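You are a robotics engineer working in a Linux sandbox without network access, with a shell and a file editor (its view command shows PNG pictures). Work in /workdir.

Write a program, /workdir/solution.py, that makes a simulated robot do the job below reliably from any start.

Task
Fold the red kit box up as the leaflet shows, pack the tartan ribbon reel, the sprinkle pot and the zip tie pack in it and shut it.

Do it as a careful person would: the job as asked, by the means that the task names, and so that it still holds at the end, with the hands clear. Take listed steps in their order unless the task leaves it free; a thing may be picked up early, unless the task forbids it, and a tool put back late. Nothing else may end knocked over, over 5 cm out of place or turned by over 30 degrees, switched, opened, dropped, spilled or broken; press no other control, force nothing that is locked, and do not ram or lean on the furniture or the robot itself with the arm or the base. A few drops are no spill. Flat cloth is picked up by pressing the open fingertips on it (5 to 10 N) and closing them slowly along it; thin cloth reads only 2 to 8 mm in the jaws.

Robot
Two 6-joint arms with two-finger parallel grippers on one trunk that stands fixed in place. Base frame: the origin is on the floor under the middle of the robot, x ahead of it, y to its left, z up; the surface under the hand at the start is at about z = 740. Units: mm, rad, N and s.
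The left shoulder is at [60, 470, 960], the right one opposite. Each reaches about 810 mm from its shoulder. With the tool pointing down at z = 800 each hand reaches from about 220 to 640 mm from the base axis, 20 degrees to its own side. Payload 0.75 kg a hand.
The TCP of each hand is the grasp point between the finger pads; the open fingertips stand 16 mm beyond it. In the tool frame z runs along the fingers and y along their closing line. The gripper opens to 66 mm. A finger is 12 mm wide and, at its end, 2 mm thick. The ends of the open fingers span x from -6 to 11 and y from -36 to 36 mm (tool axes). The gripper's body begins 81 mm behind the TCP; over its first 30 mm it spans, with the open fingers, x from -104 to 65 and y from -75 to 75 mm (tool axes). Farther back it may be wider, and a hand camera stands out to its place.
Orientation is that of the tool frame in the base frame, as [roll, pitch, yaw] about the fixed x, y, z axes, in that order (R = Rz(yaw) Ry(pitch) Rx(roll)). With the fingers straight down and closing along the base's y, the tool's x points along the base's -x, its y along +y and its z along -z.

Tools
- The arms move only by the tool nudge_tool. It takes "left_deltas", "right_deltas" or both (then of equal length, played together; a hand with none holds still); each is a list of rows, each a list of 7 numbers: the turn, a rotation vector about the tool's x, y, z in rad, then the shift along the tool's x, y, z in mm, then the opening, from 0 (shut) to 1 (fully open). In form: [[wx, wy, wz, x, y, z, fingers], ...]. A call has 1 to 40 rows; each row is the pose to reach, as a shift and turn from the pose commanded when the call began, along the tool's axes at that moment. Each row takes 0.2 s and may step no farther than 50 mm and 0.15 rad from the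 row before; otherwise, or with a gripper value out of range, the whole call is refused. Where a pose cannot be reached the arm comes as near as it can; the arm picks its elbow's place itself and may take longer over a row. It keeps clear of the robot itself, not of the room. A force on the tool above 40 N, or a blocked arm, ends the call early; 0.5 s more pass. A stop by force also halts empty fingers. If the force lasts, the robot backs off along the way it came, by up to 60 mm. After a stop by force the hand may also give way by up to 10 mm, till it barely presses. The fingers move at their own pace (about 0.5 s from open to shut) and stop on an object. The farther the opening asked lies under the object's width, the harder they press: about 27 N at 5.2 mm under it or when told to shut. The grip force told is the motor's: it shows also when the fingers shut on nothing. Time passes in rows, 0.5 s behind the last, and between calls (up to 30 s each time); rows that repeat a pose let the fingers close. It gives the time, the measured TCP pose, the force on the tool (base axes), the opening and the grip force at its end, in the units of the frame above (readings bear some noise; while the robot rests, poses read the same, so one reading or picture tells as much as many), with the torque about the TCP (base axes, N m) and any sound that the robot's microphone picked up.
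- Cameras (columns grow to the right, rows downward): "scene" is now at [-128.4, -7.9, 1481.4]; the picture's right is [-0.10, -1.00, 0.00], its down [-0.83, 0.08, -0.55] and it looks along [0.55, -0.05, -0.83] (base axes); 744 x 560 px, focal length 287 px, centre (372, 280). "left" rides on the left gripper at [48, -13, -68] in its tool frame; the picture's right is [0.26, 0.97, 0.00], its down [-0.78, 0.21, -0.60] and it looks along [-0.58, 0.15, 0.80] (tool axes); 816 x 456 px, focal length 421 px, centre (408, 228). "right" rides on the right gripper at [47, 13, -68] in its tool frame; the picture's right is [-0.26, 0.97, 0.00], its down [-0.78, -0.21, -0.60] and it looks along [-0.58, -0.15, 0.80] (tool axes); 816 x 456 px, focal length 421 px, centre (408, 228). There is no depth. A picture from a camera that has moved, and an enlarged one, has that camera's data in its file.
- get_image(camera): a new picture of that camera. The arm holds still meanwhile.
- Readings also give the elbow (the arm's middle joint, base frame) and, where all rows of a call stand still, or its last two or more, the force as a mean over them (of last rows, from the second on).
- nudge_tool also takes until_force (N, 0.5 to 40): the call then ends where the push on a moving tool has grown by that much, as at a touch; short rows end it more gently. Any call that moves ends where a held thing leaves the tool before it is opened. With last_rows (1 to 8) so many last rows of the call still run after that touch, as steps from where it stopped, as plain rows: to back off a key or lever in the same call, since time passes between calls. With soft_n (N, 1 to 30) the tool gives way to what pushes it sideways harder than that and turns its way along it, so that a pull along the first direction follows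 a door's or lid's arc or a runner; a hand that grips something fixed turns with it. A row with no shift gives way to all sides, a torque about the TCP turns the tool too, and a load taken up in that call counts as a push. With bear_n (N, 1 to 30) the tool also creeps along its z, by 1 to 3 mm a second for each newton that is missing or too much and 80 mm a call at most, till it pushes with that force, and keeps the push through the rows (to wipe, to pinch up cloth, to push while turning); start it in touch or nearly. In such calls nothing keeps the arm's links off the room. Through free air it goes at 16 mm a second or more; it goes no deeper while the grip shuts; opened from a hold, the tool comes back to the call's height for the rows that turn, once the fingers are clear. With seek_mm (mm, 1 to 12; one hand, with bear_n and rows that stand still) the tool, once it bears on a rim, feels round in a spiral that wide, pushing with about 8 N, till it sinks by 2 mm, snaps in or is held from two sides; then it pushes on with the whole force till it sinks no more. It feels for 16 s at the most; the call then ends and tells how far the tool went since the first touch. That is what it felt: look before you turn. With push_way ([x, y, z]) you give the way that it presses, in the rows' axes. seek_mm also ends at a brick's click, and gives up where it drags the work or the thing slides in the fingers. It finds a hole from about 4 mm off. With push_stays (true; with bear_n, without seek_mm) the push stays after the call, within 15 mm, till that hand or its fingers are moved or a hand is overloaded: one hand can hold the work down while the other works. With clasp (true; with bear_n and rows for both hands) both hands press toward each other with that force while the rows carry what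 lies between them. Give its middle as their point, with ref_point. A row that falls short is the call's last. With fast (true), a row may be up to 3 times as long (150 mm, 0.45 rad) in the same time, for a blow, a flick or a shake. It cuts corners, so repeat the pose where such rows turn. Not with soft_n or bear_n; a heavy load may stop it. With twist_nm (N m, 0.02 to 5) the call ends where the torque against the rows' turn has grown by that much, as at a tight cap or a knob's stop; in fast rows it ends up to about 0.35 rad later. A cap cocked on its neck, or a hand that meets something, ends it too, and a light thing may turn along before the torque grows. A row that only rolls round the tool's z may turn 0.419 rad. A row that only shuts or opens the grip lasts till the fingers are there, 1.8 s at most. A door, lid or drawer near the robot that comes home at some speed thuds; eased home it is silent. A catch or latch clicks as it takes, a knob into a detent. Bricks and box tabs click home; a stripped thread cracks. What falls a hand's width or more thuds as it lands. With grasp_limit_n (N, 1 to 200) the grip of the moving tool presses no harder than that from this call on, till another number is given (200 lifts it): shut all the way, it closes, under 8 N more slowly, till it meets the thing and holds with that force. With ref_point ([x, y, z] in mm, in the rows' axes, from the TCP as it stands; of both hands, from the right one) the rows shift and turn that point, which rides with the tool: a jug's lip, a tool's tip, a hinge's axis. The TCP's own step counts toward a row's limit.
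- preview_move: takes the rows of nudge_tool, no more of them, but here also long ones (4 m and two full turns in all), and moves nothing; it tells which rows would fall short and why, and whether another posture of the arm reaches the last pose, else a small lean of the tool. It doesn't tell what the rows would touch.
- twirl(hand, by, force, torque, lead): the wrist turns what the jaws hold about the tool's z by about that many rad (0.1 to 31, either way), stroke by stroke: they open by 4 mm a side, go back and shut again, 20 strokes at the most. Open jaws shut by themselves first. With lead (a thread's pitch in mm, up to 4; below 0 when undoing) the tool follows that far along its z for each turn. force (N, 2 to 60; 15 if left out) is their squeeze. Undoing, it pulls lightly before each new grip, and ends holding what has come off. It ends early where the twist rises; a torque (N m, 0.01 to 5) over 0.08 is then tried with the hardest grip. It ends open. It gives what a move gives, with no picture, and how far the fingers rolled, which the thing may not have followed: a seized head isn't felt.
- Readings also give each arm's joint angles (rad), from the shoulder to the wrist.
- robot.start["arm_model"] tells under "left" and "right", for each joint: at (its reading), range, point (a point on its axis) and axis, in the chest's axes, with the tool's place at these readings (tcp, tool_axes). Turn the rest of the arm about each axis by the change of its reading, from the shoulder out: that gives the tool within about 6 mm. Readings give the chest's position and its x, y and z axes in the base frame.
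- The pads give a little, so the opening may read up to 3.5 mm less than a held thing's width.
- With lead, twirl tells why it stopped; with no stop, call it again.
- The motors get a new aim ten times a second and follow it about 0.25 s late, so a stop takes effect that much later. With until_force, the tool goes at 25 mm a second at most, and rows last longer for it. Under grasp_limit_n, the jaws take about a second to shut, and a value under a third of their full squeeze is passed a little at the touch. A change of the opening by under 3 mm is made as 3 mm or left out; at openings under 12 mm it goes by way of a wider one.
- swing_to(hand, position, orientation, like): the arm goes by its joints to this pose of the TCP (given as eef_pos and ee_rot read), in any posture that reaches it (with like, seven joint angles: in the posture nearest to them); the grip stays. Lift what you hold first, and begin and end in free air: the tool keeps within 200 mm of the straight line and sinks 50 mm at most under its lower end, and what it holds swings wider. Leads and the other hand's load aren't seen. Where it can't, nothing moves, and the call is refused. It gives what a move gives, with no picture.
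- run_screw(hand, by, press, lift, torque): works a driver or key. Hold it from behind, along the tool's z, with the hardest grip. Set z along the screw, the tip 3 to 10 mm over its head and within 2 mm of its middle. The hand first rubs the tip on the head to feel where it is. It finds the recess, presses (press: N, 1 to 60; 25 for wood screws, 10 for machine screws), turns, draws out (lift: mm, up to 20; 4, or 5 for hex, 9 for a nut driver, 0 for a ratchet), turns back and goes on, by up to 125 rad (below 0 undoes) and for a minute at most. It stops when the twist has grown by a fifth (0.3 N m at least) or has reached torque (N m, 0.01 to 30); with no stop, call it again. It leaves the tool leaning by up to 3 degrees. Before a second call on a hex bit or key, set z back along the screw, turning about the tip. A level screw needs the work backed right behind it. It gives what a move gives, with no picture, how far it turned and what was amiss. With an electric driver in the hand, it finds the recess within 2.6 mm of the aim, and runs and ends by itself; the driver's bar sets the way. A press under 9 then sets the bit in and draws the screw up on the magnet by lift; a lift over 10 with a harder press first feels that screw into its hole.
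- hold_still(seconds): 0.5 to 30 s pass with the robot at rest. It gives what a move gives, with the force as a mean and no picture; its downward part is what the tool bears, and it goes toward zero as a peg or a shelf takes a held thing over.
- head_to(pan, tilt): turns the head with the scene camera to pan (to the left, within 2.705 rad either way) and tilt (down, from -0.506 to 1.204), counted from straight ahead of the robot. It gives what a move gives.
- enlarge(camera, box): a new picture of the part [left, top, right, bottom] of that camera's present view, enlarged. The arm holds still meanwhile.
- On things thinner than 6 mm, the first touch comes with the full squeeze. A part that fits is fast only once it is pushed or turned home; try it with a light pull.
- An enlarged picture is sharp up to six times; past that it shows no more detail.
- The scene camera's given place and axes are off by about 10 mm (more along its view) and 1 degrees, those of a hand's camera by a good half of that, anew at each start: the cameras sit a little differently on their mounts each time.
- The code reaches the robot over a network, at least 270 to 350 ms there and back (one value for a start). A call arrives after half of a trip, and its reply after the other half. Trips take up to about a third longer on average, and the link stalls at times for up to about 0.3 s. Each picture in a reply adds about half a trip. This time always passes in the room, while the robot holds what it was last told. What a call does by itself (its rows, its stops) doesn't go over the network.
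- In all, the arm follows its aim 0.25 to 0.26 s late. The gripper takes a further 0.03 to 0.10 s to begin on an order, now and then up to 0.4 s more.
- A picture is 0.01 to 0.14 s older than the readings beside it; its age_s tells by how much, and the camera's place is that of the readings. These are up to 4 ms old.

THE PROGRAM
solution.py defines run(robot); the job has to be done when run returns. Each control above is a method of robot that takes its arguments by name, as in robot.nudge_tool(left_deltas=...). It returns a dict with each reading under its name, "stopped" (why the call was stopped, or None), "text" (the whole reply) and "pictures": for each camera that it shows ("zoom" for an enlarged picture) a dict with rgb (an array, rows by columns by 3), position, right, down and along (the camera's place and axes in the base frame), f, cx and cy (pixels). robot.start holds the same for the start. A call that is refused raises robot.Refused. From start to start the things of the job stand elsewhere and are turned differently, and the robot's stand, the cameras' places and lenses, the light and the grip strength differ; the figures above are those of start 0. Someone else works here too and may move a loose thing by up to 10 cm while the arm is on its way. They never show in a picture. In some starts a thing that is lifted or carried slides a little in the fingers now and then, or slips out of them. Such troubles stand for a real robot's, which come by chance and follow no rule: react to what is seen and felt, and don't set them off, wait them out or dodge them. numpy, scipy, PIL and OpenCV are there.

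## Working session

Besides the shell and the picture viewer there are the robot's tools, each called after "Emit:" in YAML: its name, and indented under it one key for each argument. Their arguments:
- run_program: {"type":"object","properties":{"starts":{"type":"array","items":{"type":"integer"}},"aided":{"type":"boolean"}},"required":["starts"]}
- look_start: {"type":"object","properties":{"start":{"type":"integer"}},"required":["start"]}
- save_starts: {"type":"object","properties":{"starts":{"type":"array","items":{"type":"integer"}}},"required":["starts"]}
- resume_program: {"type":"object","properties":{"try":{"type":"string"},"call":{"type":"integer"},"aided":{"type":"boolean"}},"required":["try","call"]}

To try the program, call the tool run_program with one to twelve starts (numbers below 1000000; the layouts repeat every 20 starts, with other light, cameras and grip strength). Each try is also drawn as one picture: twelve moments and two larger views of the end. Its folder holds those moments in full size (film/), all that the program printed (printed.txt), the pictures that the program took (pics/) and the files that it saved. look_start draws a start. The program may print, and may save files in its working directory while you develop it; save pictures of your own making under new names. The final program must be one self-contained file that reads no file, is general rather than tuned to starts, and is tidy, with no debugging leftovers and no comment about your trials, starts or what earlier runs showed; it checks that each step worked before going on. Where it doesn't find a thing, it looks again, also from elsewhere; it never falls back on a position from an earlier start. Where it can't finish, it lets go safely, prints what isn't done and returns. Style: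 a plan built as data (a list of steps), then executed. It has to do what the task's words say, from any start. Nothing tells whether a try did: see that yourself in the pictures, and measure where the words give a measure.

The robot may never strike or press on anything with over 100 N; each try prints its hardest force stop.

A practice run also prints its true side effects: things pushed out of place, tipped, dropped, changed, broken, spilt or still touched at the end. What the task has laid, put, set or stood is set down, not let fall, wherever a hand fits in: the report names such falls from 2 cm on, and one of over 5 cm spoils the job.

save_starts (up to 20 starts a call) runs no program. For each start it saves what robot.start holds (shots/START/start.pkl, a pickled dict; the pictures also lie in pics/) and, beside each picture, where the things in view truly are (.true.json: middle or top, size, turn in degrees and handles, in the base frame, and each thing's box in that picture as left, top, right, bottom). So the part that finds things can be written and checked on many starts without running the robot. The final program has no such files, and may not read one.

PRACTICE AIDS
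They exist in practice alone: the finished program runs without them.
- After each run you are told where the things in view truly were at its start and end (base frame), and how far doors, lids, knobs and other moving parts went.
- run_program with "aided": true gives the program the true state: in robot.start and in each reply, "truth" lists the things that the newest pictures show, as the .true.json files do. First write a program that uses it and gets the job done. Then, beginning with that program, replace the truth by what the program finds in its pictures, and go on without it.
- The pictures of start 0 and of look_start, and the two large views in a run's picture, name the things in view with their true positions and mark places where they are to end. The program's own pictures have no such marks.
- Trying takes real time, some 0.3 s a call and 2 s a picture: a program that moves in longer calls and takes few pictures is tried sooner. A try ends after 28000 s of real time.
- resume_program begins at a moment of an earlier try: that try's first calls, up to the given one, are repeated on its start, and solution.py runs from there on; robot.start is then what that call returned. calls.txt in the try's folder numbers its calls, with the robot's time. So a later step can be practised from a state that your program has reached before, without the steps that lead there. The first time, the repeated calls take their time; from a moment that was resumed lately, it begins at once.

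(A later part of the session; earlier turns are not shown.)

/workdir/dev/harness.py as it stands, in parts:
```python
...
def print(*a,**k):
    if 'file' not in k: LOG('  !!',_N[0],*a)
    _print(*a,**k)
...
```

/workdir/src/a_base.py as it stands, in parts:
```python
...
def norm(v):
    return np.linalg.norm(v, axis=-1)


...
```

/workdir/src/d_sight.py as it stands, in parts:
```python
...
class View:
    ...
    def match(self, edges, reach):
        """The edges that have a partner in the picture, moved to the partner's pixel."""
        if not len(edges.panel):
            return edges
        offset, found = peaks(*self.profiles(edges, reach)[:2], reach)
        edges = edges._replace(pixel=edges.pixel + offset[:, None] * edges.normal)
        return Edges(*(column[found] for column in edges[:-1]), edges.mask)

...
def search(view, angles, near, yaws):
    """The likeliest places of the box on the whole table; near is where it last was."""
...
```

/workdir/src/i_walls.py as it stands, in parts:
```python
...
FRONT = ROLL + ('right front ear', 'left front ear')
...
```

```bash
cd /workdir
sed -n '/^RAISE THE FRONT/,/^TUCK/p' runs/107_start139/detail.txt | cut -c1-170 | head -34; awk '$1>195{printf "%s:%s:%s ", $1,int($2),substr($4,1,1)}' runs/130_start159/calls.txt
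```

```text
RAISE THE FRONT WALL try 0 call 196 t 493
  slide 196 387 -233 179.6 -> 350 -234 179.6 ['r(0,30)']
197 nudg t497 | r5 at -54 -1 30 short -0 0 -1 push 0 0 0 F -0 1 -7 gap 61 grip 0.0
198 nudg t502 | l20 at 66 -712 243 short -2 -1 1 push 0 0 0 F -9 1 0 gap 60 grip 0.0
199 nudg t504 | r7 at -4 32 55 short -0 -1 -0 push 0 0 0 F -8 -5 -4 gap 0 grip 20.9
  look 200 387 -233 179.7 err -0.8 -0.5 0.2 
201 nudg t506 | r2 at -4 32 22 short -1 -1 1 push 0 0 0 F -1 -0 4 gap 0 grip 21.5
202 nudg t508 | r6 at -3 32 3 short -2 -1 0 push 0 0 -11 F 3 2 20 gap 0 grip 21.4
203 nudg t510 | r4 at 31 35 4 short 1 -2 -0 push 0 0 -11 F -9 -4 2 gap 0 grip 21.2
  look 204 357 -235 180.8 err -0.9 -0.4 0.2 
205 nudg t511 | r1 at 8 32 4 short 1 -3 -0 push 0 0 -11 F -8 -2 3 gap 0 grip 20.6
  look 206 352 -234 180.9 err -0.8 -0.4 0.3 
207 nudg t514 | r5 at 2 34 29 short 1 -1 -1 push 0 0 0 F 0 0 -7 gap 0 grip 21.2
  plan 207 l 1.7 (53,0,1,(30,20,36)) r 1.3 (20,30) cpu 2.1
208 nudg t518 | r18 at 17 27 54 short 0 -1 -0 push 0 0 0 F -6 -4 -5 gap 60 grip 0.0
  look 209 352 -234 180.9 err -0.8 -0.5 0.2 
210 nudg t520 | r2 at 18 28 23 short -1 -2 -0 push 0 0 0 F -1 -1 4 gap 60 grip 0.0
211 nudg t522 | r8 at 19 29 4 short -2 -4 -0 push 0 0 -19 F -2 3 35 gap 60 grip 0.2
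  look 212 352 -234 180.9 err -0.8 -0.4 0.3 
213 nudg t528 | l18 at 53 -192 55 short -0 -1 0 push 0 0 0 F 4 -9 3 gap 63 grip 0.1 | r0 at 20 29 4 short -2 -4 -0 push 0 0 -19 F -2 2 32 gap 60 grip 0.1
214 nudg t531 | l13 at 56 -182 16 short -3 -1 -1 push 0 10 -3 F 8 -23 10 gap 64 grip 4.0 | r13 at 20 29 4 short -2 -3 -0 push -0 -6 -19 F -3 7 28 gap 59 grip 0.1
215 nudg t533 | l2 at 55 -181 19 short -2 -1 -2 push 0 13 7 F 5 -28 4 gap 66 grip 10.3 | r2 at 20 30 4 short -2 -4 -0 push -0 -8 -19 F 2 11 30 gap 59 grip 0.0
216 nudg t534 | l3 at 54 -180 27 short -1 -0 -2 push -0 10 6 F 4 -18 -7 gap 65 grip 7.6 | r3 at 20 30 4 short -2 -4 -0 push -0 -6 -19 F -2 9 31 gap 59 grip 0.0
217 nudg t536 | l4 at 56 -162 52 short -3 -15 -18 push 0 10 5 F -0 1 -6 gap 62 grip 0.1 | r4 at 20 29 4 short -2 -3 -0 push -0 -6 -19 F -2 8 31 gap 59 grip 0.0
218 nudg t538 | l5 at 55 -163 56 short -2 -8 -10 push -0 5 3 F 6 -12 1 gap 62 grip 0.1 | r5 at 19 30 4 short -2 -4 -0 push 0 -3 -19 F 1 6 30 gap 59 grip 0.1
219 nudg t540 | l8 at 55 -152 73 short -2 -8 -10 push -0 5 3 F 5 -12 1 gap 62 grip 0.0 | r8 at 19 30 4 short -2 -4 -0 push 0 -3 -19 F -0 6 28 gap 59 grip 0.1
220 nudg t546 | l29 at 54 -196 64 short -1 0 2 push 0 0 0 F -7 11 -4 gap 62 grip 0.1 | r29 at 20 30 4 short -2 -4 -0 push 0 0 -19 F 1 4 30 gap 59 grip 0.0
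  look 221 352 -234 180.7 err -0.6 -0.4 0.1 fw=-1/0 wt=1/-0
222 nudg t548 | l2 at 54 -192 56 short -1 -1 -0 push 0 0 0 F 5 -8 4 gap 62 grip 0.1 | r0 at 20 29 4 short -2 -4 -0 push 0 0 -19 F -0 4 30 gap 59 grip 0.1
223 nudg t552 | l13 at 58 -183 16 short -5 -1 -1 push -0 10 -3 F 10 -25 10 gap 64 grip 5.1 | r13 at 20 29 4 short -2 -3 -0 push -0 -6 -19 F 1 7 27 gap 59 grip 0.0
224 nudg t554 | l2 at 56 -181 19 short -3 -1 -2 push -0 11 7 F 11 -31 4 gap 66 grip 8.3 | r2 at 20 29 4 short -2 -4 -0 push 0 -7 -19 F 2 12 32 gap 58 grip 0.1
225 nudg t555 | l3 at 54 -180 24 short -1 -0 1 push 0 9 5 F 4 -19 -6 gap 65 grip 7.5 | r3 at 20 30 4 short -2 -4 -0 push -0 -5 -19 F -0 11 32 gap 58 grip 0.1
226 nudg t557 | l4 at 55 -167 47 short -2 -11 -12 push 0 7 4 F 1 -1 -7 gap 62 grip 0.0 | r4 at 20 29 4 short -1 -4 -0 push -0 -4 -19 F -0 7 31 gap 59 grip 0.2
227 nudg t559 | l5 at 54 -164 55 short -1 -8 -9 push 0 5 3 F 5 -12 2 gap 62 grip 0.0 | r5 at 19 29 4 short -1 -4 -0 push -0 -3 -19 F 0 6 33 gap 59 grip 0.1
196:503:n 197:503:e 198:505:n 199:507:n 200:507:e 201:512:n 202:520:n 203:529:n 204:532:n 205:532:e 206:535:n 207:538:n 208:538:e 209:540:n 210:542:n 211:542:e 212:551:n 213:560:n 214:569:n 215:571:n 216:572:e 217:576:n 218:580:n 219:583:n 220:583:e 221:585:n 222:587:n 223:588:n 224:589:e 225:590:n 226:590:e 227:592:n 228:597:n 229:597:e 230:599:n 231:601:n 232:602:e 233:606:n 234:610:n 235:611:n 236:613:n 237:614:n 238:616:n 239:619:n 240:625:n 241:626:e 242:628:n 243:631:n 244:632:n 245:634:n 246:635:n 247:637:n 248:640:n 249:646:n 250:647:e 251:648:n 252:652:n 253:653:n 254:655:n 255:656:n 256:658:n 257:661:n 258:667:n 259:668:e 260:669:n 261:673:n 262:674:n 263:676:n 264:677:n 265:679:n 266:682:n 267:688:n 268:689:e 269:689:e 270:692:n 271:694:n 272:696:n 273:696:e 274:698:n 275:701:n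 276:702:n 277:704:n 278:706:n 279:708:n 280:711:n 281:715:n 282:716:s 283:717:n 284:718:s 285:722:n 286:723:s 287:724:n 288:725:s 289:725:e 290:729:n 291:729:e 292:731:n 293:733:n 294:734:e 295:739:n 296:742:n 297:744:n 298:745:n 299:747:n 300:750:n 301:752:n 302:757:n 303:758:s 304:759:n 305:760:s 306:763:n 307:764:s 308:765:n 309:766:s 310:767:e 311:770:n 312:771:e 313:772:n 314:775:n 315:775:e 316:780:n 317:783:n 318:785:n 319:786:n 320:788:n 321:790:n 322:793:n 323:798:n 324:799:s 325:800:n 326:801:s 327:804:n 328:805:s 329:806:n 330:807:s 331:807:e 332:815:n 333:815:e 334:817:n 335:819:n 336:820:e 337:826:n 338:830:n 339:831:n 340:833:n 341:834:n 342:836:n 343:839:n 344:846:n 345:846:e 346:848:n 347:851:n 348:852:n 349:854:n 350:855:n 351:857:n 352:860:n 353:867:n 354:867:e 355:869:n 356:872:n 357:874:n 358:876:n 359:879:n 360:885:n 361:887:s 362:888:n 363:889:s 364:892:n 365:893:s 366:894:n 367:895:s 368:895:e 369:897:s 370:898:s 
```

```bash
cd /workdir && cat > dev/scoops.py <<'E'
import sys,glob,re,numpy as np
rows=[]
for run in sys.argv[1:]:
  for d in sorted(glob.glob('/workdir/runs/%s_start*'%run)):
    try: L=open(d+'/detail.txt').read().split('\n')
    except: continue
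    step=None; cur=None; pre=(0,0); plan=''; boxy=0
    for l in L:
        m=re.match(r'([A-Z][A-Z ]+) try',l)
        if m: step=m[1]; continue
        if step!='RAISE THE FRONT WALL': continue
        if l.startswith('  plan'): plan=re.search(r'\((.*?)\(',l)[1]+re.search(r'\(\S*?\((\d+)',l)[1]
        if l.startswith('  look') and 'FAILED' not in l: boxy=l.split()[3]
        if re.match(r'\d+ nudg',l) and '| l' in l and '| r' in l:
            P={}
            for part in l.split('|')[1:]:
                g=re.search(r'at (\S+) (\S+) (\S+) short (\S+) (\S+) (\S+) push (\S+) (\S+) (\S+) F (\S+) (\S+) (\S+) gap (\S+) grip (\S+)',part); P[part.strip()[0]]=np.array(g.groups(),float)
            if P['l'][7]>3 and P['l'][8]<0: cur=[P]
            elif cur is not None: cur.append(P)
        elif cur and ('fw' in l or '!!' in l):
            m=re.search(r'fw.\S+?/(\S+) wt.\S+?/(\S+)',l); res=(float(m[1]),float(m[2])) if m else (-9,-9)
            rows.append((d.split('/')[-1].replace('_start','.'),boxy,plan,pre,res,cur)); pre=res if m else pre; cur=None
if __name__=='__main__':
  for name,boxy,plan,pre,res,c in rows:
    if sum(pre)>2.5: continue
    print(name,boxy,plan,'F',*['%2.0f'%np.linalg.norm(p['l'][9:12]) for p in c[:3]],'g',*['%.0f'%(2*p['l'][13]) for p in c[:6]],'H%.0f'%max(np.linalg.norm(p['r'][9:12]) for p in c),'>%.0f,%.0f'%res)
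  print('with a set:',[('%.0f'%sum(r[3]),'%.0f'%sum(r[4])) for r in rows if sum(r[3])>2.5])
E
python3 dev/scoops.py 107 120 129
```

```text
107.130 -69 20,0,1,22 F 27 15 16 g 12 16 13 0 0 0 H25 >0,-0
107.130 -70 20,0,1,22 F 22 18 16 g 8 14 12 0 0 0 H27 >0,-0
107.130 -72 20,0,1,22 F 23 17 19 g 7 15 14 0 0 0 H27 >1,-0
107.130 -74 20,0,1,22 F 22 18 17 g 8 15 14 11 7 3 H27 >1,10
107.131 -138 20,0,-1,22 F 23 16  5 g 7 15 0 0 0 0 H32 >0,-0
107.131 -140 20,0,-1,22 F 18 19 17 g 5 14 12 10 5 0 H28 >0,4
107.132 -222 53,0,1,30 F 26 32  5 g 7 18 0 0 0 0 H29 >-0,1
107.132 -222 53,0,1,30 F 23 12  6 g 9 2 2 1 2 0 H27 >36,1
107.133 -102 20,0,1,22 F 27 21 19 g 9 16 14 0 0 0 H30 >1,-0
107.133 -103 20,0,1,22 F 22 21 18 g 11 13 12 11 5 3 H30 >3,10
107.134 -104 20,0,1,22 F 22 18 16 g 8 15 12 10 4 0 H28 >-0,10
107.135 -151 0,0,1,30 F 22 21 21 g 8 15 13 6 0 0 H31 >-0,8
107.136 -68 20,0,1,22 F 28 18 18 g 9 14 14 0 0 0 H28 >1,-0
107.136 -69 20,0,1,22 F 20 18 16 g 9 13 12 12 7 0 H30 >0,6
107.137 -163 0,0,-1,22 F 25 19 19 g 8 18 14 8 0 0 H29 >-0,8
107.138 -67 20,0,1,22 F 23 20 19 g 7 14 15 0 0 0 H28 >0,-0
107.138 -68 20,0,1,22 F 23 18 18 g 9 13 13 10 6 0 H26 >-0,8
107.139 -234 53,0,1,30 F 26 29 20 g 8 21 15 0 0 0 H32 >0,-0
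107.139 -235 53,0,1,30 F 29 33 20 g 10 17 15 0 0 0 H35 >-0,0
107.139 -235 53,0,1,30 F 27 g 10 H28 >-9,-9
107.139 -237 53,0,-1,30 F 29 12  8 g 9 4 1 2 1 1 H32 >37,1
120.140 -69 20,0,1,22 F 21 17 18 g 9 16 14 12 6 0 H26 >-0,11
120.141 -186 20,0,-1,22 F 24 20 20 g 8 16 14 6 0 0 H32 >-0,6
120.142 -77 20,0,1,22 F 24 17 17 g 7 13 13 11 5 0 H28 >-0,4
120.143 -173 20,0,-1,22 F 25 20 19 g 9 17 15 0 0 0 H27 >0,-0
120.143 -173 20,0,-1,22 F 26 19 16 g 11 14 12 0 0 0 H25 >0,-0
120.143 -173 20,0,-1,22 F 27 22  4 g 10 16 0 0 0 0 H28 >0,0
120.143 -173 20,0,-1,22 F 26 g 8 H22 >-9,-9
120.143 -178 0,0,1,30 F 21  9  7 g 6 4 0 1 3 3 H27 >37,1
120.144 -168 0,0,1,30 F 25 18  6 g 8 13 0 0 0 0 H27 >0,0
120.144 -172 0,0,1,30 F 24 16 16 g 7 11 11 6 0 0 H27 >0,6
120.146 -148 20,0,-1,22 F 25 20 19 g 10 16 14 7 0 0 H31 >-0,3
120.147 -102 20,0,1,22 F 23 18 20 g 8 14 15 0 0 0 H28 >0,-0
120.147 -103 20,0,1,22 F 21 18 13 g 11 15 12 10 9 0 H28 >-0,4
120.148 -259 20,0,-1,30 F 28 21 19 g 8 16 11 6 0 0 H33 >-0,1
120.148 -259 20,0,-1,30 F 25  8  8 g 6 4 0 1 1 3 H26 >34,4
120.149 -115 20,0,-1,22 F 29 20 18 g 11 18 12 11 0 0 H28 >-0,7
129.151 -140 20,0,-1,22 F 25 19  4 g 7 14 0 0 0 0 H29 >-0,0
129.151 -142 20,0,-1,22 F 22 20 16 g 6 16 12 11 7 0 H29 >-0,2
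129.151 -143 20,0,-1,22 F 24 14  9 g 8 9 2 1 1 3 H32 >35,5
129.152 -209 53,0,1,22 F 22 34 21 g 10 19 15 0 0 0 H28 >0,-0
129.152 -209 53,0,1,22 F 26 33 21 g 9 19 14 0 0 0 H28 >0,-0
129.152 -210 53,0,1,22 F 26 33 23 g 9 18 17 0 0 0 H30 >-0,0
129.152 -210 53,0,1,22 F 23 35 21 g 10 19 14 0 0 0 H28 >1,-0
129.152 -211 53,0,-1,30 F 24 33 21 g 7 19 16 0 0 0 H29 >0,-0
129.152 -212 53,0,-1,30 F 25 31  3 g 8 16 0 0 0 0 H27 >-0,0
129.152 -212 53,0,-1,30 F 25 11  7 g 9 3 1 0 1 1 H30 >36,1
129.153 -102 0,0,1,22 F 24 20 18 g 8 17 13 11 5 0 H27 >0,9
129.155 -126 20,0,-1,22 F 23 17 17 g 8 19 12 0 0 0 H30 >0,-0
129.155 -127 20,0,-1,22 F 24 20 18 g 8 14 13 10 7 0 H29 >-0,6
129.158 -69 20,0,1,22 F 26 18 18 g 8 14 13 11 4 0 H29 >0,3
with a set: [('11', '46'), ('4', '41'), ('13', '46'), ('10', '45'), ('8', '42'), ('6', '44'), ('8', '44'), ('8', '44'), ('11', '45'), ('6', '41'), ('4', '36'), ('6', '44'), ('3', '39'), ('4', '42'), ('7', '43'), ('9', '45'), ('6', '43'), ('3', '36')]
```

```bash
cd /workdir && grep -h -B3 "a hand was blocked" runs/107_start139/detail.txt runs/120_start143/detail.txt | grep -v '!!' | cut -c1-330; for s in 139; do sed -n '/^RAISE THE FRONT WALL try 1/,/^TUCK/p' runs/107_start$s/log.txt | cut -c1-120 | head -4; done; python3 - <<'E'
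import json,glob
for s,n in ((151,388),):
    L=open('/workdir/runs/128_start%d/calls.txt'%s).read().split('\n')
    print(' '.join(l.split()[3][0] for l in L[60:390] if l).replace(' ',''))
E
```

```text
  look 230 353 -235 180.4 err -0.6 -0.3 0.3 fw=-1/-0 wt=2/0
231 nudg t570 | l2 at 53 -192 57 short 0 -0 -1 push 0 0 0 F 4 -8 3 gap 62 grip 0.0 | r0 at 20 29 4 short -1 -4 -0 push 0 0 -19 F -2 1 33 gap 59 grip 0.0
232 nudg t573 | l13 at 57 -182 16 short -4 -1 -1 push -0 10 -3 F 8 -23 11 gap 64 grip 4.8 | r13 at 20 29 4 short -2 -4 -0 push -0 -6 -19 F 2 9 26 gap 59 grip 0.1
   # 233 a hand was blocked stopped in row 2 (right hand): the force on the tool passed its limit at 40 N (the readings are from after the stop); the commanded pose is now the measured one [('l', [54.0, -180.0, 19.0]), ('r', [20.0, 30.0, 4.0])]
--
448 nudg t1188 | l6 at -0 -96 56 short 0 1 2 push 0 0 -15 F -4 7 16 gap 40 grip 0.1
  look 449 306 -149 183.4 err 0.1 -0.5 0.2 wt?84/89 iw?96/90
450 nudg t1192 | l0 at 0 -96 56 short 0 1 2 push 0 0 -15 F -2 6 17 gap 40 grip 0.0 | r17 at 1 207 194 short -1 0 2 push 0 0 0 F -0 3 4 gap 0 grip 21.3
   # 451 a hand was blocked stopped in row 31 (right hand): the force on the tool passed its limit at 48 N (the readings are from after the stop); the commanded pose is now the measured one [('l', [-1.0, -97.0, 57.0]), ('r', [-5.0, 63.0, 151.0])]
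--
467 nudg t1233 | l7 at 1 -96 56 short -1 1 1 push 0 0 -15 F -2 2 18 gap 40 grip 0.9
  look 468 312 -144 180.9 err 0.4 -2.1 0.4 wt?84/90 iw?96/89
469 nudg t1238 | l0 at 1 -93 56 short -1 1 1 push 0 0 -15 F -1 1 17 gap 40 grip 0.1 | r17 at 1 98 214 short -1 1 2 push 0 0 0 F -1 1 4 gap 0 grip 20.0
   # 470 a hand was blocked stopped in row 17 (right hand): the force on the tool passed its limit at 41 N (the readings are from after the stop); the commanded pose is now the measured one [('l', [-1.0, -94.0, 56.0]), ('r', [-4.0, 29.0, 190.0])]
--
511 nudg t1362 | l6 at 2 -96 56 short -2 1 2 push 0 0 -15 F -3 4 18 gap 40 grip 0.0
  look 512 310 -132 180.7 err -0.0 -0.5 0.1 wt?84/92 iw?96/88
513 nudg t1367 | l0 at 0 -96 56 short -1 2 2 push 0 0 -15 F 1 2 16 gap 40 grip 0.0 | r17 at 0 203 196 short -0 0 2 push 0 0 0 F 0 1 4 gap 0 grip 21.4
   # 514 a hand was blocked stopped in row 31 (right hand): the force on the tool passed its limit at 46 N (the readings are from after the stop); the commanded pose is now the measured one [('l', [-1.0, -97.0, 57.0]), ('r', [-6.0, 62.0, 151.0])]
--
540 nudg t1431 | l7 at 1 -96 56 short -1 1 2 push 0 0 -15 F -5 3 18 gap 40 grip 0.2
  look 541 312 -125 181.1 err -0.6 -2.4 0.4 wt?84/92 iw?96/88
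542 nudg t1436 | l0 at 1 -96 56 short -1 1 2 push 0 0 -15 F -4 3 17 gap 40 grip 0.4 | r19 at 2 110 215 short -2 -0 3 push 0 0 0 F 1 1 3 gap 0 grip 20.5
   # 543 a hand was blocked stopped in row 19 (right hand): the force on the tool passed its limit at 42 N (the readings are from after the stop); the commanded pose is now the measured one [('l', [-0.0, -96.0, 57.0]), ('r', [-4.0, 39.0, 180.0])]
--
  look 283 348 -173 180.9 err 2.0 2.1 0.3 fw=-2/0 wt=2/0
284 nudg t766 | l2 at 18 -189 51 short 2 1 1 push 0 0 0 F 6 -9 3 gap 62 grip 0.1 | r0 at -1 27 3 short -1 -3 1 push 0 0 -19 F -3 -3 25 gap 60 grip 0.8
285 nudg t769 | l13 at 22 -177 12 short -2 -1 -1 push 0 10 -3 F 8 -23 10 gap 64 grip 4.1 | r13 at -1 28 3 short -1 -3 1 push -0 -6 -19 F -1 8 20 gap 60 grip 0.2
   # 286 a hand was blocked stopped in row 2 (right hand): the force on the tool passed its limit at 40 N (the readings are from after the stop); the commanded pose is now the measured one [('l', [21.0, -175.0, 15.0]), ('r', [-1.0, 28.0, 3.0])]
RAISE THE FRONT WALL try 1 call 244 t 593
  plan 244 l 1.9 (53,0,-1,(30,20,36)) r 1.4 (20,30) cpu 0.3
  look 246 351 -237 179.8 err -0.5 -0.6 0.2 
  look 249 351 -237 179.8 err -0.5 -0.6 0.2 
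nennnenennennennnennnnnnnnnhnennnennnenennennennnennnnnnnnnhnennennnenenennennennnnnnnnnhnenennennnennennennnnennennennnnenennnennnegeenenennnennennnnenennnennnenenennennennnnnnnnnennnnnnnnennnnnnnnennnnnnnneennnennnnnnnnennnnnnnnennnnnnnnennnnnnnneennnennnnnnnnennnnnnnnennnnnnnnennnnnnnneennnennnnnnnneennnennnenennennennnnnnsns
```

```bash
cd /workdir && ls && wc -l src/*.py && cat src/i_walls.py
```

```text
__pycache__
detail.txt
dev
geo_truth.py
log.txt
mk.sh
pics
runs
shots
solution.py
src
start0
   132 src/a_base.py
   119 src/b_arm.py
   113 src/c_box.py
   248 src/d_sight.py
    85 src/e_table.py
   215 src/f_rig.py
   415 src/g_plan.py
   209 src/h_calib.py
   338 src/i_walls.py
   230 src/j_lid.py
   196 src/k_items.py
    96 src/z_run.py
  2396 total
# ---------------------------------------------------------------------------- sides and ears
# A flat panel offers nothing to grip. One finger's inner face is pressed against its edge
# and lifts it by friction; the crease keeps enough of that bend for the tip to get under.

OVERBEND = {'side': (164, 168), 'front ear': (147, 156), 'back ear': (154, 160),
            'wing': (166, 172), 'flap': (105, 125)}


def overbend(job, name):
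    """How far to bend a crease so that it springs back to its angle; farther with each try."""
    first, most = OVERBEND[name.split(' ', 1)[-1]]
    return min(first + 5 * job.attempt, most)


def scooper(u, lean, flip, tilt=4.5):
    """Makes keys for the finger whose inner face pushes an edge that points along u."""
    R = frame(-u * tan(tilt) - cross(UP, u) * tan(lean) - UP, flip * u)

    def make(p, push=NOTHING, step=6, gap=62, rest=0):
        touch = (low_corner(R), flip * gap / 2, TIP_Z)
        return key(R, (p[0], p[1], max(p[2], -1)), touch, gap, push, step, rest)
    return make


def arc(u, angle):
    return cos(angle) * u + sin(angle) * UP


def crack_keys(make, hinge, u, length, force):
    """Lifts a flat panel by the friction at its edge."""
    edge = hinge + length * u - 2.5 * UP
    keys = [make(edge + 7 * u + 32 * UP), make(edge + 7 * u, -3 * UP, 5, rest=1),
            make(edge, -force / 2 * u - 3 * UP, 2), make(edge, -force * u - 2 * UP, 2)]
    for a, step in ((75 / length, 0.5), (300 / length, 2.3),
                    *product((7, 13, 19, 25, 32), [length / 22])):
        out, normal = arc(u, a), arc(u, a + 90)
        push = min(1, a / 13) * 230 / length * normal - force * (1 - a / 120) * out
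        keys.append(make(hinge + length * out - 2.3 * normal, push, step))
    return keys


def behind(F, edge, u, depth, tilt=4.5):
    """Where a fingertip bears a panel (pose F, lying along u when flat), and its way to push."""
    out, normal = F[:3, :3] @ u, F[:3, 2]
    if out @ u < sin(tilt + 1):
        return apply(F, edge) - depth * out, normal
    return apply(F, edge) - depth * arc(u, 89 - tilt), arc(u, 184.5 - tilt)


def side_strokes(side, y, later, lean, flip, now=0, top=164, force=18):
    """The strokes that crack a side's crease, leave its edge, bend it over, press, come back.

    On the side next to the robot the hand leans over with the card as it presses.
    """
    u, name = SIGN[side] * X, f'{side} side'
    make, edge = scooper(u, SIGN[side] * lean, flip), 146.6 * u + later * Y

    def at(a):
        return behind(place(name, {name: a}), edge, u, 11)

    def pushing(a, push, tilt=0):
        point, way = at(a)
        tilted = scooper(u, SIGN[side] * lean, flip, 4.5 + tilt * (side == 'right'))
        return tilted(point, push * way, 5, 62 - a / 6)

    crack = crack_keys(make, 96.4 * u + y * Y + CARD / 2 * UP, u, 50.2, force)
    leave = [crack[-1]._replace(push=crack[-1].push / 4), crack[0]._replace(step=8)]
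    if now < 25:
        over = [make(edge + 7 * u + 30 * UP), make(edge + 7 * u - UP, -2 * UP, 5, rest=1),
                make(edge - UP, -8 * u - UP, 3)]
    else:
        over = [make(at(now)[0] + 10 * u + z * UP, gap=44) for z in (36, 0)]
    over += [pushing(*stage) for stage in (
        (20, 9), (30, 8), (45, 7), (60, 6), (75, 6), (90, 6), (105, 7), (120, 8), (135, 8, 2),
        (146, 5, 6)) if stage[0] > now]
    press = [pushing(*stage)._replace(rest=2) for stage in (
        (155, 5, 10), (top, 8, 12), (top, 13, 14.5), (top, 18, 17), (top, 23, 19.5))]
    back = [make(point, step=10, gap=40) for point in
            (at(125)[0], at(100)[0], at(78)[0], 116 * u + later * Y + 66 * UP)]
    return crack, leave, over, press, back


def fold_side(job, side):
    name, ys = f'{side} side', (-80, -40, 0, 40, 80)
    now, top = job.angles[name], overbend(job, name)
    ways = {(hand, tag): side_strokes(side, *tag, now, top)
            for hand, y, on, lean, flip in product(SIGN, ys, (0, 45, 90), (0, 4, 8), (1, -1))
            for tag in [(y, np.clip(y + on * SIGN[hand], -85, 85), lean * SIGN[hand], flip)]}

    def work(B):
        room = Room(job, B, family(name), 2)
        for (hand, tag), (crack, leave, over, press, back) in ways.items():
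            alone = room.rate(Choice((tag[2] / 3) ** 2 + abs(tag[1] - tag[0]) / 60, hand,
                                     [press[0], press[-1], *back], tag))
            if alone:
                yield alone._replace(keys=(crack + leave) * int(now <= 3) + over)

    spots = list(product(SIGN[side] * np.array((-45, -15, 15)), (-120, *ys), [21]))
    planner = with_holder(job, work, family(name), SIGN, spots,
                          lambda tag, spot: askew(tag[0] - spot[1]), least=2)
    work, hold = arrange(job, (384 + 14 * SIGN[side], -90), planner, {name: 90})
    hold_down(job, hold)
    for force in (18, 20, 22, 24) * int(now <= 3):
        crack, leave = side_strokes(side, *work.tag, force=force)[:2]
        reach(job, work.hand, crack)
        stroke(job, work.hand, crack[1:], braced=True)
        borne = job.reading(work.hand, 'grasp_force') > 0.8
        stroke(job, work.hand, leave, braced=True)
        job.look()
        if borne:
            break
    over, press, back = ways[work.hand, work.tag][2:]
    reach(job, work.hand, over)
    stroke(job, work.hand, over[1:], braced=True)
    let_go(job, hold.hand)
    go(job, hold.hand, ASIDE[hold.hand], hold.keys[0].gap)
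    for k in press:
        if norm(job.reading(work.hand, 'wrist_force')) > 33:
            job.wait(20)
            continue
        stroke(job, work.hand, [k])
        if k is not press[0] and shortfall(job, work.hand)[2] > -3:
            break
    job.wait(12)
    stroke(job, work.hand, back)
    job.angles.update(zip(family(name), (90, -30, -30)))


def ear_keys(side, end, back, leans, yaws, flip, now, top):
    """Pushes an ear round, low down, while the tool leans back toward a bearing and turns along.

    leans and yaws give the tool's first and last.
    """
    s, e = SIGN[side], 1 if end == 'back' else -1

    def way(a):
        return np.array([-s * sin(a), e * cos(a), 0])

    def at(a, z, step=7, rest=0):
        yaw = np.interp(a, (10, 120), yaws)
        toward = -tan(np.interp(a, (-40, 80), leans)) * np.array([cos(back), sin(back), 0])
        lag, normal = max(a, 0) - yaw, way(max(a, 0) + 90)
        clear = 0.14 + (0.38 if flip * s * e * lag > 0 else 0.23) * abs(sin(lag))
        R = frame(toward + normal * max(0, clear - toward @ normal) - UP, -flip * way(yaw + 90))
        point = (s * 96.4, e * 98.3, z + 12) + 42 * way(a) - 3 * way(a + 90)
        return key(R, point, tip(58, flip), 58, step=step, rest=rest)

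    keys = [at(now - 20, 56), at(now - 20, 5)]
    keys += [at(a, np.interp(a, (50, top), (5, -3))) for a in np.linspace(now, top, 10)]
    return keys + [at(top, -4, rest=20), at(120, -6), at(95, -8), at(66, -8), at(66, 56, 12)]


def fold_ear(job, side, end):
    name, s, e = f'{side} {end} ear', SIGN[side], 1 if end == 'back' else -1

    def work(B):
        for hand, yaws, leans, flip in product(
                SIGN, product((0, 20), (60, 75, 88)),
                ((0, 0), (20, 20), (8, 27), (14, 35), (18, 41), (35, 35)), (1, -1)):
            keys = ear_keys(side, end, bearing(B, hand, (96 * s, 98 * e)), leans, yaws, flip,
                            job.angles[name], overbend(job, name))
            cost = abs(yaws[1] - 75) / 30 + (leans[1] / 25) ** 2 + (leans[0] != leans[1]) / 2
            yield Choice(cost, hand, keys, None)

    levers = {(x, y): np.hypot(x - 96 * s, y - 98 * e)
              for x, y in product((-50, 0, 50), (-130, -55, 0, 55))}
    spots = [(*spot, max(7, lever / 10 - 12)) for spot, lever in levers.items() if lever > 110]
    planner = with_holder(job, work, (name, f'{side} side'), SIGN, spots)
    work, hold = arrange(job, (370, -90), planner, ease=3)
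    hold_down(job, hold)
    reach(job, work.hand, work.keys)
    stroke(job, work.hand, work.keys[1:])


# ---------------------------------------------------------------------------- the rolled front wall

FRONT = ROLL + ('right front ear', 'left front ear')
TUCKED = dict(zip(ROLL, (90, 84, 96)))
BASE_SPOTS = list(product((0, 20, 45), (30, 65), [15]))


def rolled(angles):
    return place('inner wall', dict(zip(ROLL, angles)))


def front_strokes(x, lean, flip, tilts, force=11):
    """The strokes that come up to the inner wall's edge, pry it up and push the front panels over.

    The tool's tilt falls from the first of tilts to the second while prying, so that the elbow
    does the lifting; the shoulder of a stretched arm is too weak for it.
    """
    end, make = 210.5 if 35 < abs(x) < 71 else 207.5, scooper(-Y, lean, flip, tilts[0])

    def at(angles, depth, push, step):
        tilt = np.interp(sum(angles), (0, 44, 96), tilts)
        point, way = behind(rolled(angles), (x, -end, 0), -Y, depth + end - 207.5, tilt)
        return scooper(-Y, lean, flip, tilt)(point, push * way + min(push, 1.5) * UP, step)

    come = [make((x, -end - 9, 40)), make((x, -end - 9, -1), -3 * UP, 6, rest=1),
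            make((x, -end, -1), force * (0.9 * Y - 0.25 * UP), 2)]
    pry = [at(angles, depth, force, 3) for angles, depth in (
        ((2, 1, 1), 1), ((4, 4, 3), 1), ((7, 7, 5), 2), ((12, 11, 7), 3), ((22, 14, 8), 4))]
    over = [at(*stage) for stage in (
        ((40, 24, 10), 8, 5, 7), ((56, 30, 10), 12, 4, 7), ((68, 36, 10), 14, 4, 7),
        ((45, 26, 6), 14, 0, 12), ((26, 20, 2), 14, 0, 12), ((12, 14, 0), 14, 0, 12))]
    return come, pry, over + [make((x, -end - 12, 50), step=12)]


def scoop_front(job, tag, wanted):
    """Between the keys of the prying, the force on the jaws tells how hard the finger bears."""
    (come, pry, over), force = front_strokes(*tag), 11
    reach(job, 'left', come)
    stroke(job, 'left', come[1:], braced=True)
    for n in range(len(pry)):
        borne = 2 * job.reading('left', 'grasp_force')
        force = force + np.clip(0.7 * (wanted - borne), -3, 3 - n) if borne > 4 else 5
        k, lag = front_strokes(*tag, force)[1][n], max(0, shortfall(job, 'left')[2])
        stroke(job, 'left', [k._replace(T=shifted(k.T, lag * UP))], braced=True)
    stroke(job, 'left', over, braced=True)


def front_is_up(job):
    return job.angles['front wall'] + job.angles['wall top'] > 20


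def raise_front(job):
    liked = 30 if job.attempt % 2 else 22
    work = [Choice((lean / 4) ** 2 + (x / 60) ** 2 + (tilts[0] != liked) * (0.5 + job.attempt),
                   'left', sum(front_strokes(x, lean, flip, tilts), []), (x, lean, flip, tilts))
            for x, lean, flip, tilts in product((-20, 0, 20, 53), (0, 4, 8), (1, -1),
                                                ((22, 14, 22), (30, 20, 36)))]
    planner = with_holder(job, work, FRONT, ['right'], [(x, y, 19) for x, y, _ in BASE_SPOTS],
                          lambda tag, spot: askew(tag[0] - spot[0]))
    work, hold = arrange(job, (350, -90), planner)
    hold_down(job, hold)
    for force in (15, 12, 16, 13):
        scoop_front(job, work.tag, force)
        job.look({'front wall': (0, 45), 'wall top': (0, 24)})
        if front_is_up(job):
            break


def jaws(outer, inner, tilt, flip, push=NOTHING, step=5):
    """The key with the fingertips at two points and the tool tilted about the line between."""
    y = unit(np.subtract(inner, outer))
    R = turn(y, tilt) @ frame(y * y[2] - UP, flip * y)
    return key(R, np.add(outer, inner) / 2, tip(), norm(np.subtract(inner, outer)), push, step)


def tuck_keys(x, tilt, flip, sprung):
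    """One finger stands the front wall up; the other rolls the inner wall over and down.

    It first presses close behind the wall top, so that this crease is bent before the next,
    and at last it rises a little, so that the tabs don't jam on the base. The final two keys
    pinch the walls together and drag the tabs down into their slots.
    """
    def astride(inner, lean, gap, push=NOTHING, step=6):
        return jaws(inner - gap * arc(Y, lean), inner, tilt, flip, push, step)

    stages = [((25, 30, 0), 30, 38, 30, 2), ((45, 38, 0), 32, 45, 54, 2),
              ((65, 42, 2), 36, 45, 54, 2), ((83, 46, 4), 36, 45, 54, 2),
              ((89, 56, 8), 26, 38, 38, 4), ((89, 72, 10), 17, 30, 29, 8),
              ((89, 90, 14), 14, 22, 24, 12), ((89, 90, 28), 24, 14, 31, 7),
              ((89, 88, 44), 32, 5, 34, 6)]
    if sprung:
        keys = [astride(np.array([x, -122, 112]), 40, 52)]
        stages[:5] = ((50, 55, 30), 24, 40, 52, 0), ((70, 55, 30), 24, 40, 50, 2), (
            (87, 56, 24), 22, 38, 42, 3)
    else:
        keys = [astride(np.array([x, *p]), 24, 0.5, step=9) for p in ((-205, 80), (-200, 34))]
    for angles, down, lean, gap, force in stages:
        F = rolled(angles)
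        push = force * unit(F[:3, 2] - UP) + 3 * Y * (force > 4)
        keys.append(astride(apply(F, (x, -159.5 - down, 0)), lean, gap, push))
    for outer, inner, force in (((-105, 24), (-68, 22), 4), ((-105, 10), (-68, 8), 1),
                                ((-105, 6), (-80, 5.5), 0), ((-106, 6), (-91, 7), 0),
                                ((-103, 1), (-93, 1), 17)):
        keys.append(jaws((x, *outer), (x, *inner), tilt, flip, -force * UP, 4))
    return keys[:-1] + [keys[-2]._replace(gap=0, rest=5), keys[-1]._replace(gap=0, step=2, rest=2)]


def look_at_roll(job):
    if job.clicks > 1:
        job.angles.update(TUCKED)
    measure(job, {'front wall': (0, 96), 'wall top': (0, 96), 'inner wall': (0, 112)})


def roll_is_down(job):
    return (job.clicks > 1 and job.levelled and job.angles['front wall'] > 82
            and job.angles['wall top'] > 60)


def roll_down(job, keys):
    """Rolls the inner wall down and works its tabs into their slots, pinching hard and lightly."""
    reach(job, 'left', keys)
    stroke(job, 'left', keys[1:-3])
    low = keys[-1]._replace(push=-10 * UP, rest=8)
    for squeeze, part in ((200, keys[-3:]), (6, [low]), (200, [low]), (5, [low]), (2, [low])) * 3:
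        stroke(job, 'left', part, grasp_limit_n=squeeze)
        if job.clicks > 1:
            break
    home, wide = job.reading('left', 'opening') < 13, low._replace(gap=60)
    stroke(job, 'left', [lifted(low, 0), lifted(wide, 9, 2)._replace(rest=2)])
    stroke(job, 'left', [lifted(wide, 75)], grasp_limit_n=200)
    if not home:
        job.angles.update(zip(ROLL, (50, 50, 60)))
        raise Stuck('the inner wall does not come home')
    job.angles.update(TUCKED)
    job.look()


def press_home(job, hold):
    """Presses the wall top level, and harder if the tabs have not yet clicked."""
    work = [Choice((lean / 10) ** 2 + (x / 40) ** 2, 'left',
                   press_keys(leaning(lean, -90, flip), (x, -96.5), 30, 14, 54), None)
            for x, lean, flip in product((0, 30), (0, 12, 24), (1, -1))]
    work = best_pair(Room(job, job.box, FRONT).rank(work), [hold])[1]
    if work is None:
        raise Stuck('the hand finds no posture for pressing the tabs')
    reach(job, 'left', work.keys)
    stroke(job, 'left', work.keys[1:2])
    for force in (15, 20, 25):
        stroke(job, 'left', [work.keys[2]._replace(push=-force * UP, rest=3)])
        if job.clicks > 1:
            break
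    job.levelled = True
    let_go(job, 'left')


def tuck_front(job):
    sprung = job.angles['front wall'] > 44
    work = [Choice((x / 20) ** 2 + (tilt / 12) ** 2, 'left', tuck_keys(x, tilt, flip, sprung), x)
            for x, tilt, flip in product((0, 20), (0, 12, -12, 22, -22), (1, -1))]
    work, hold = arrange(job, (360, -90), with_holder(job, work, FRONT, ['right'], BASE_SPOTS))
    hold_down(job, hold)
    if job.clicks < 2 or job.levelled:
        roll_down(job, work.keys)
    press_home(job, hold)
```

```bash
cd /workdir && cat mk.sh && cmp solution.py dev/keep/solution_128.py && echo same
```

```text
#!/bin/bash
# mk.sh final | mk.sh dev [STOP text] [state.pkl] [extra.py]
cd /workdir
python3 - "$@" <<'PY'
import sys,glob,base64
a=sys.argv[1:]+['']*4
s='\n\n'.join(open(f).read().rstrip('\n')+'\n' for f in sorted(glob.glob('src/[a-z]_*.py')))
if a[0]=='dev':
    s+="\nSTOP=%r\nSTATE=%r\n"%(a[1],[base64.b64encode(open(f,'rb').read()).decode() for f in a[2].split(',') if f])+open('dev/harness.py').read()+(open(a[3]).read() if a[3] else '')
open('solution.py','w').write(s)
PY
python3 -c "import solution" && wc -l solution.py
same
```

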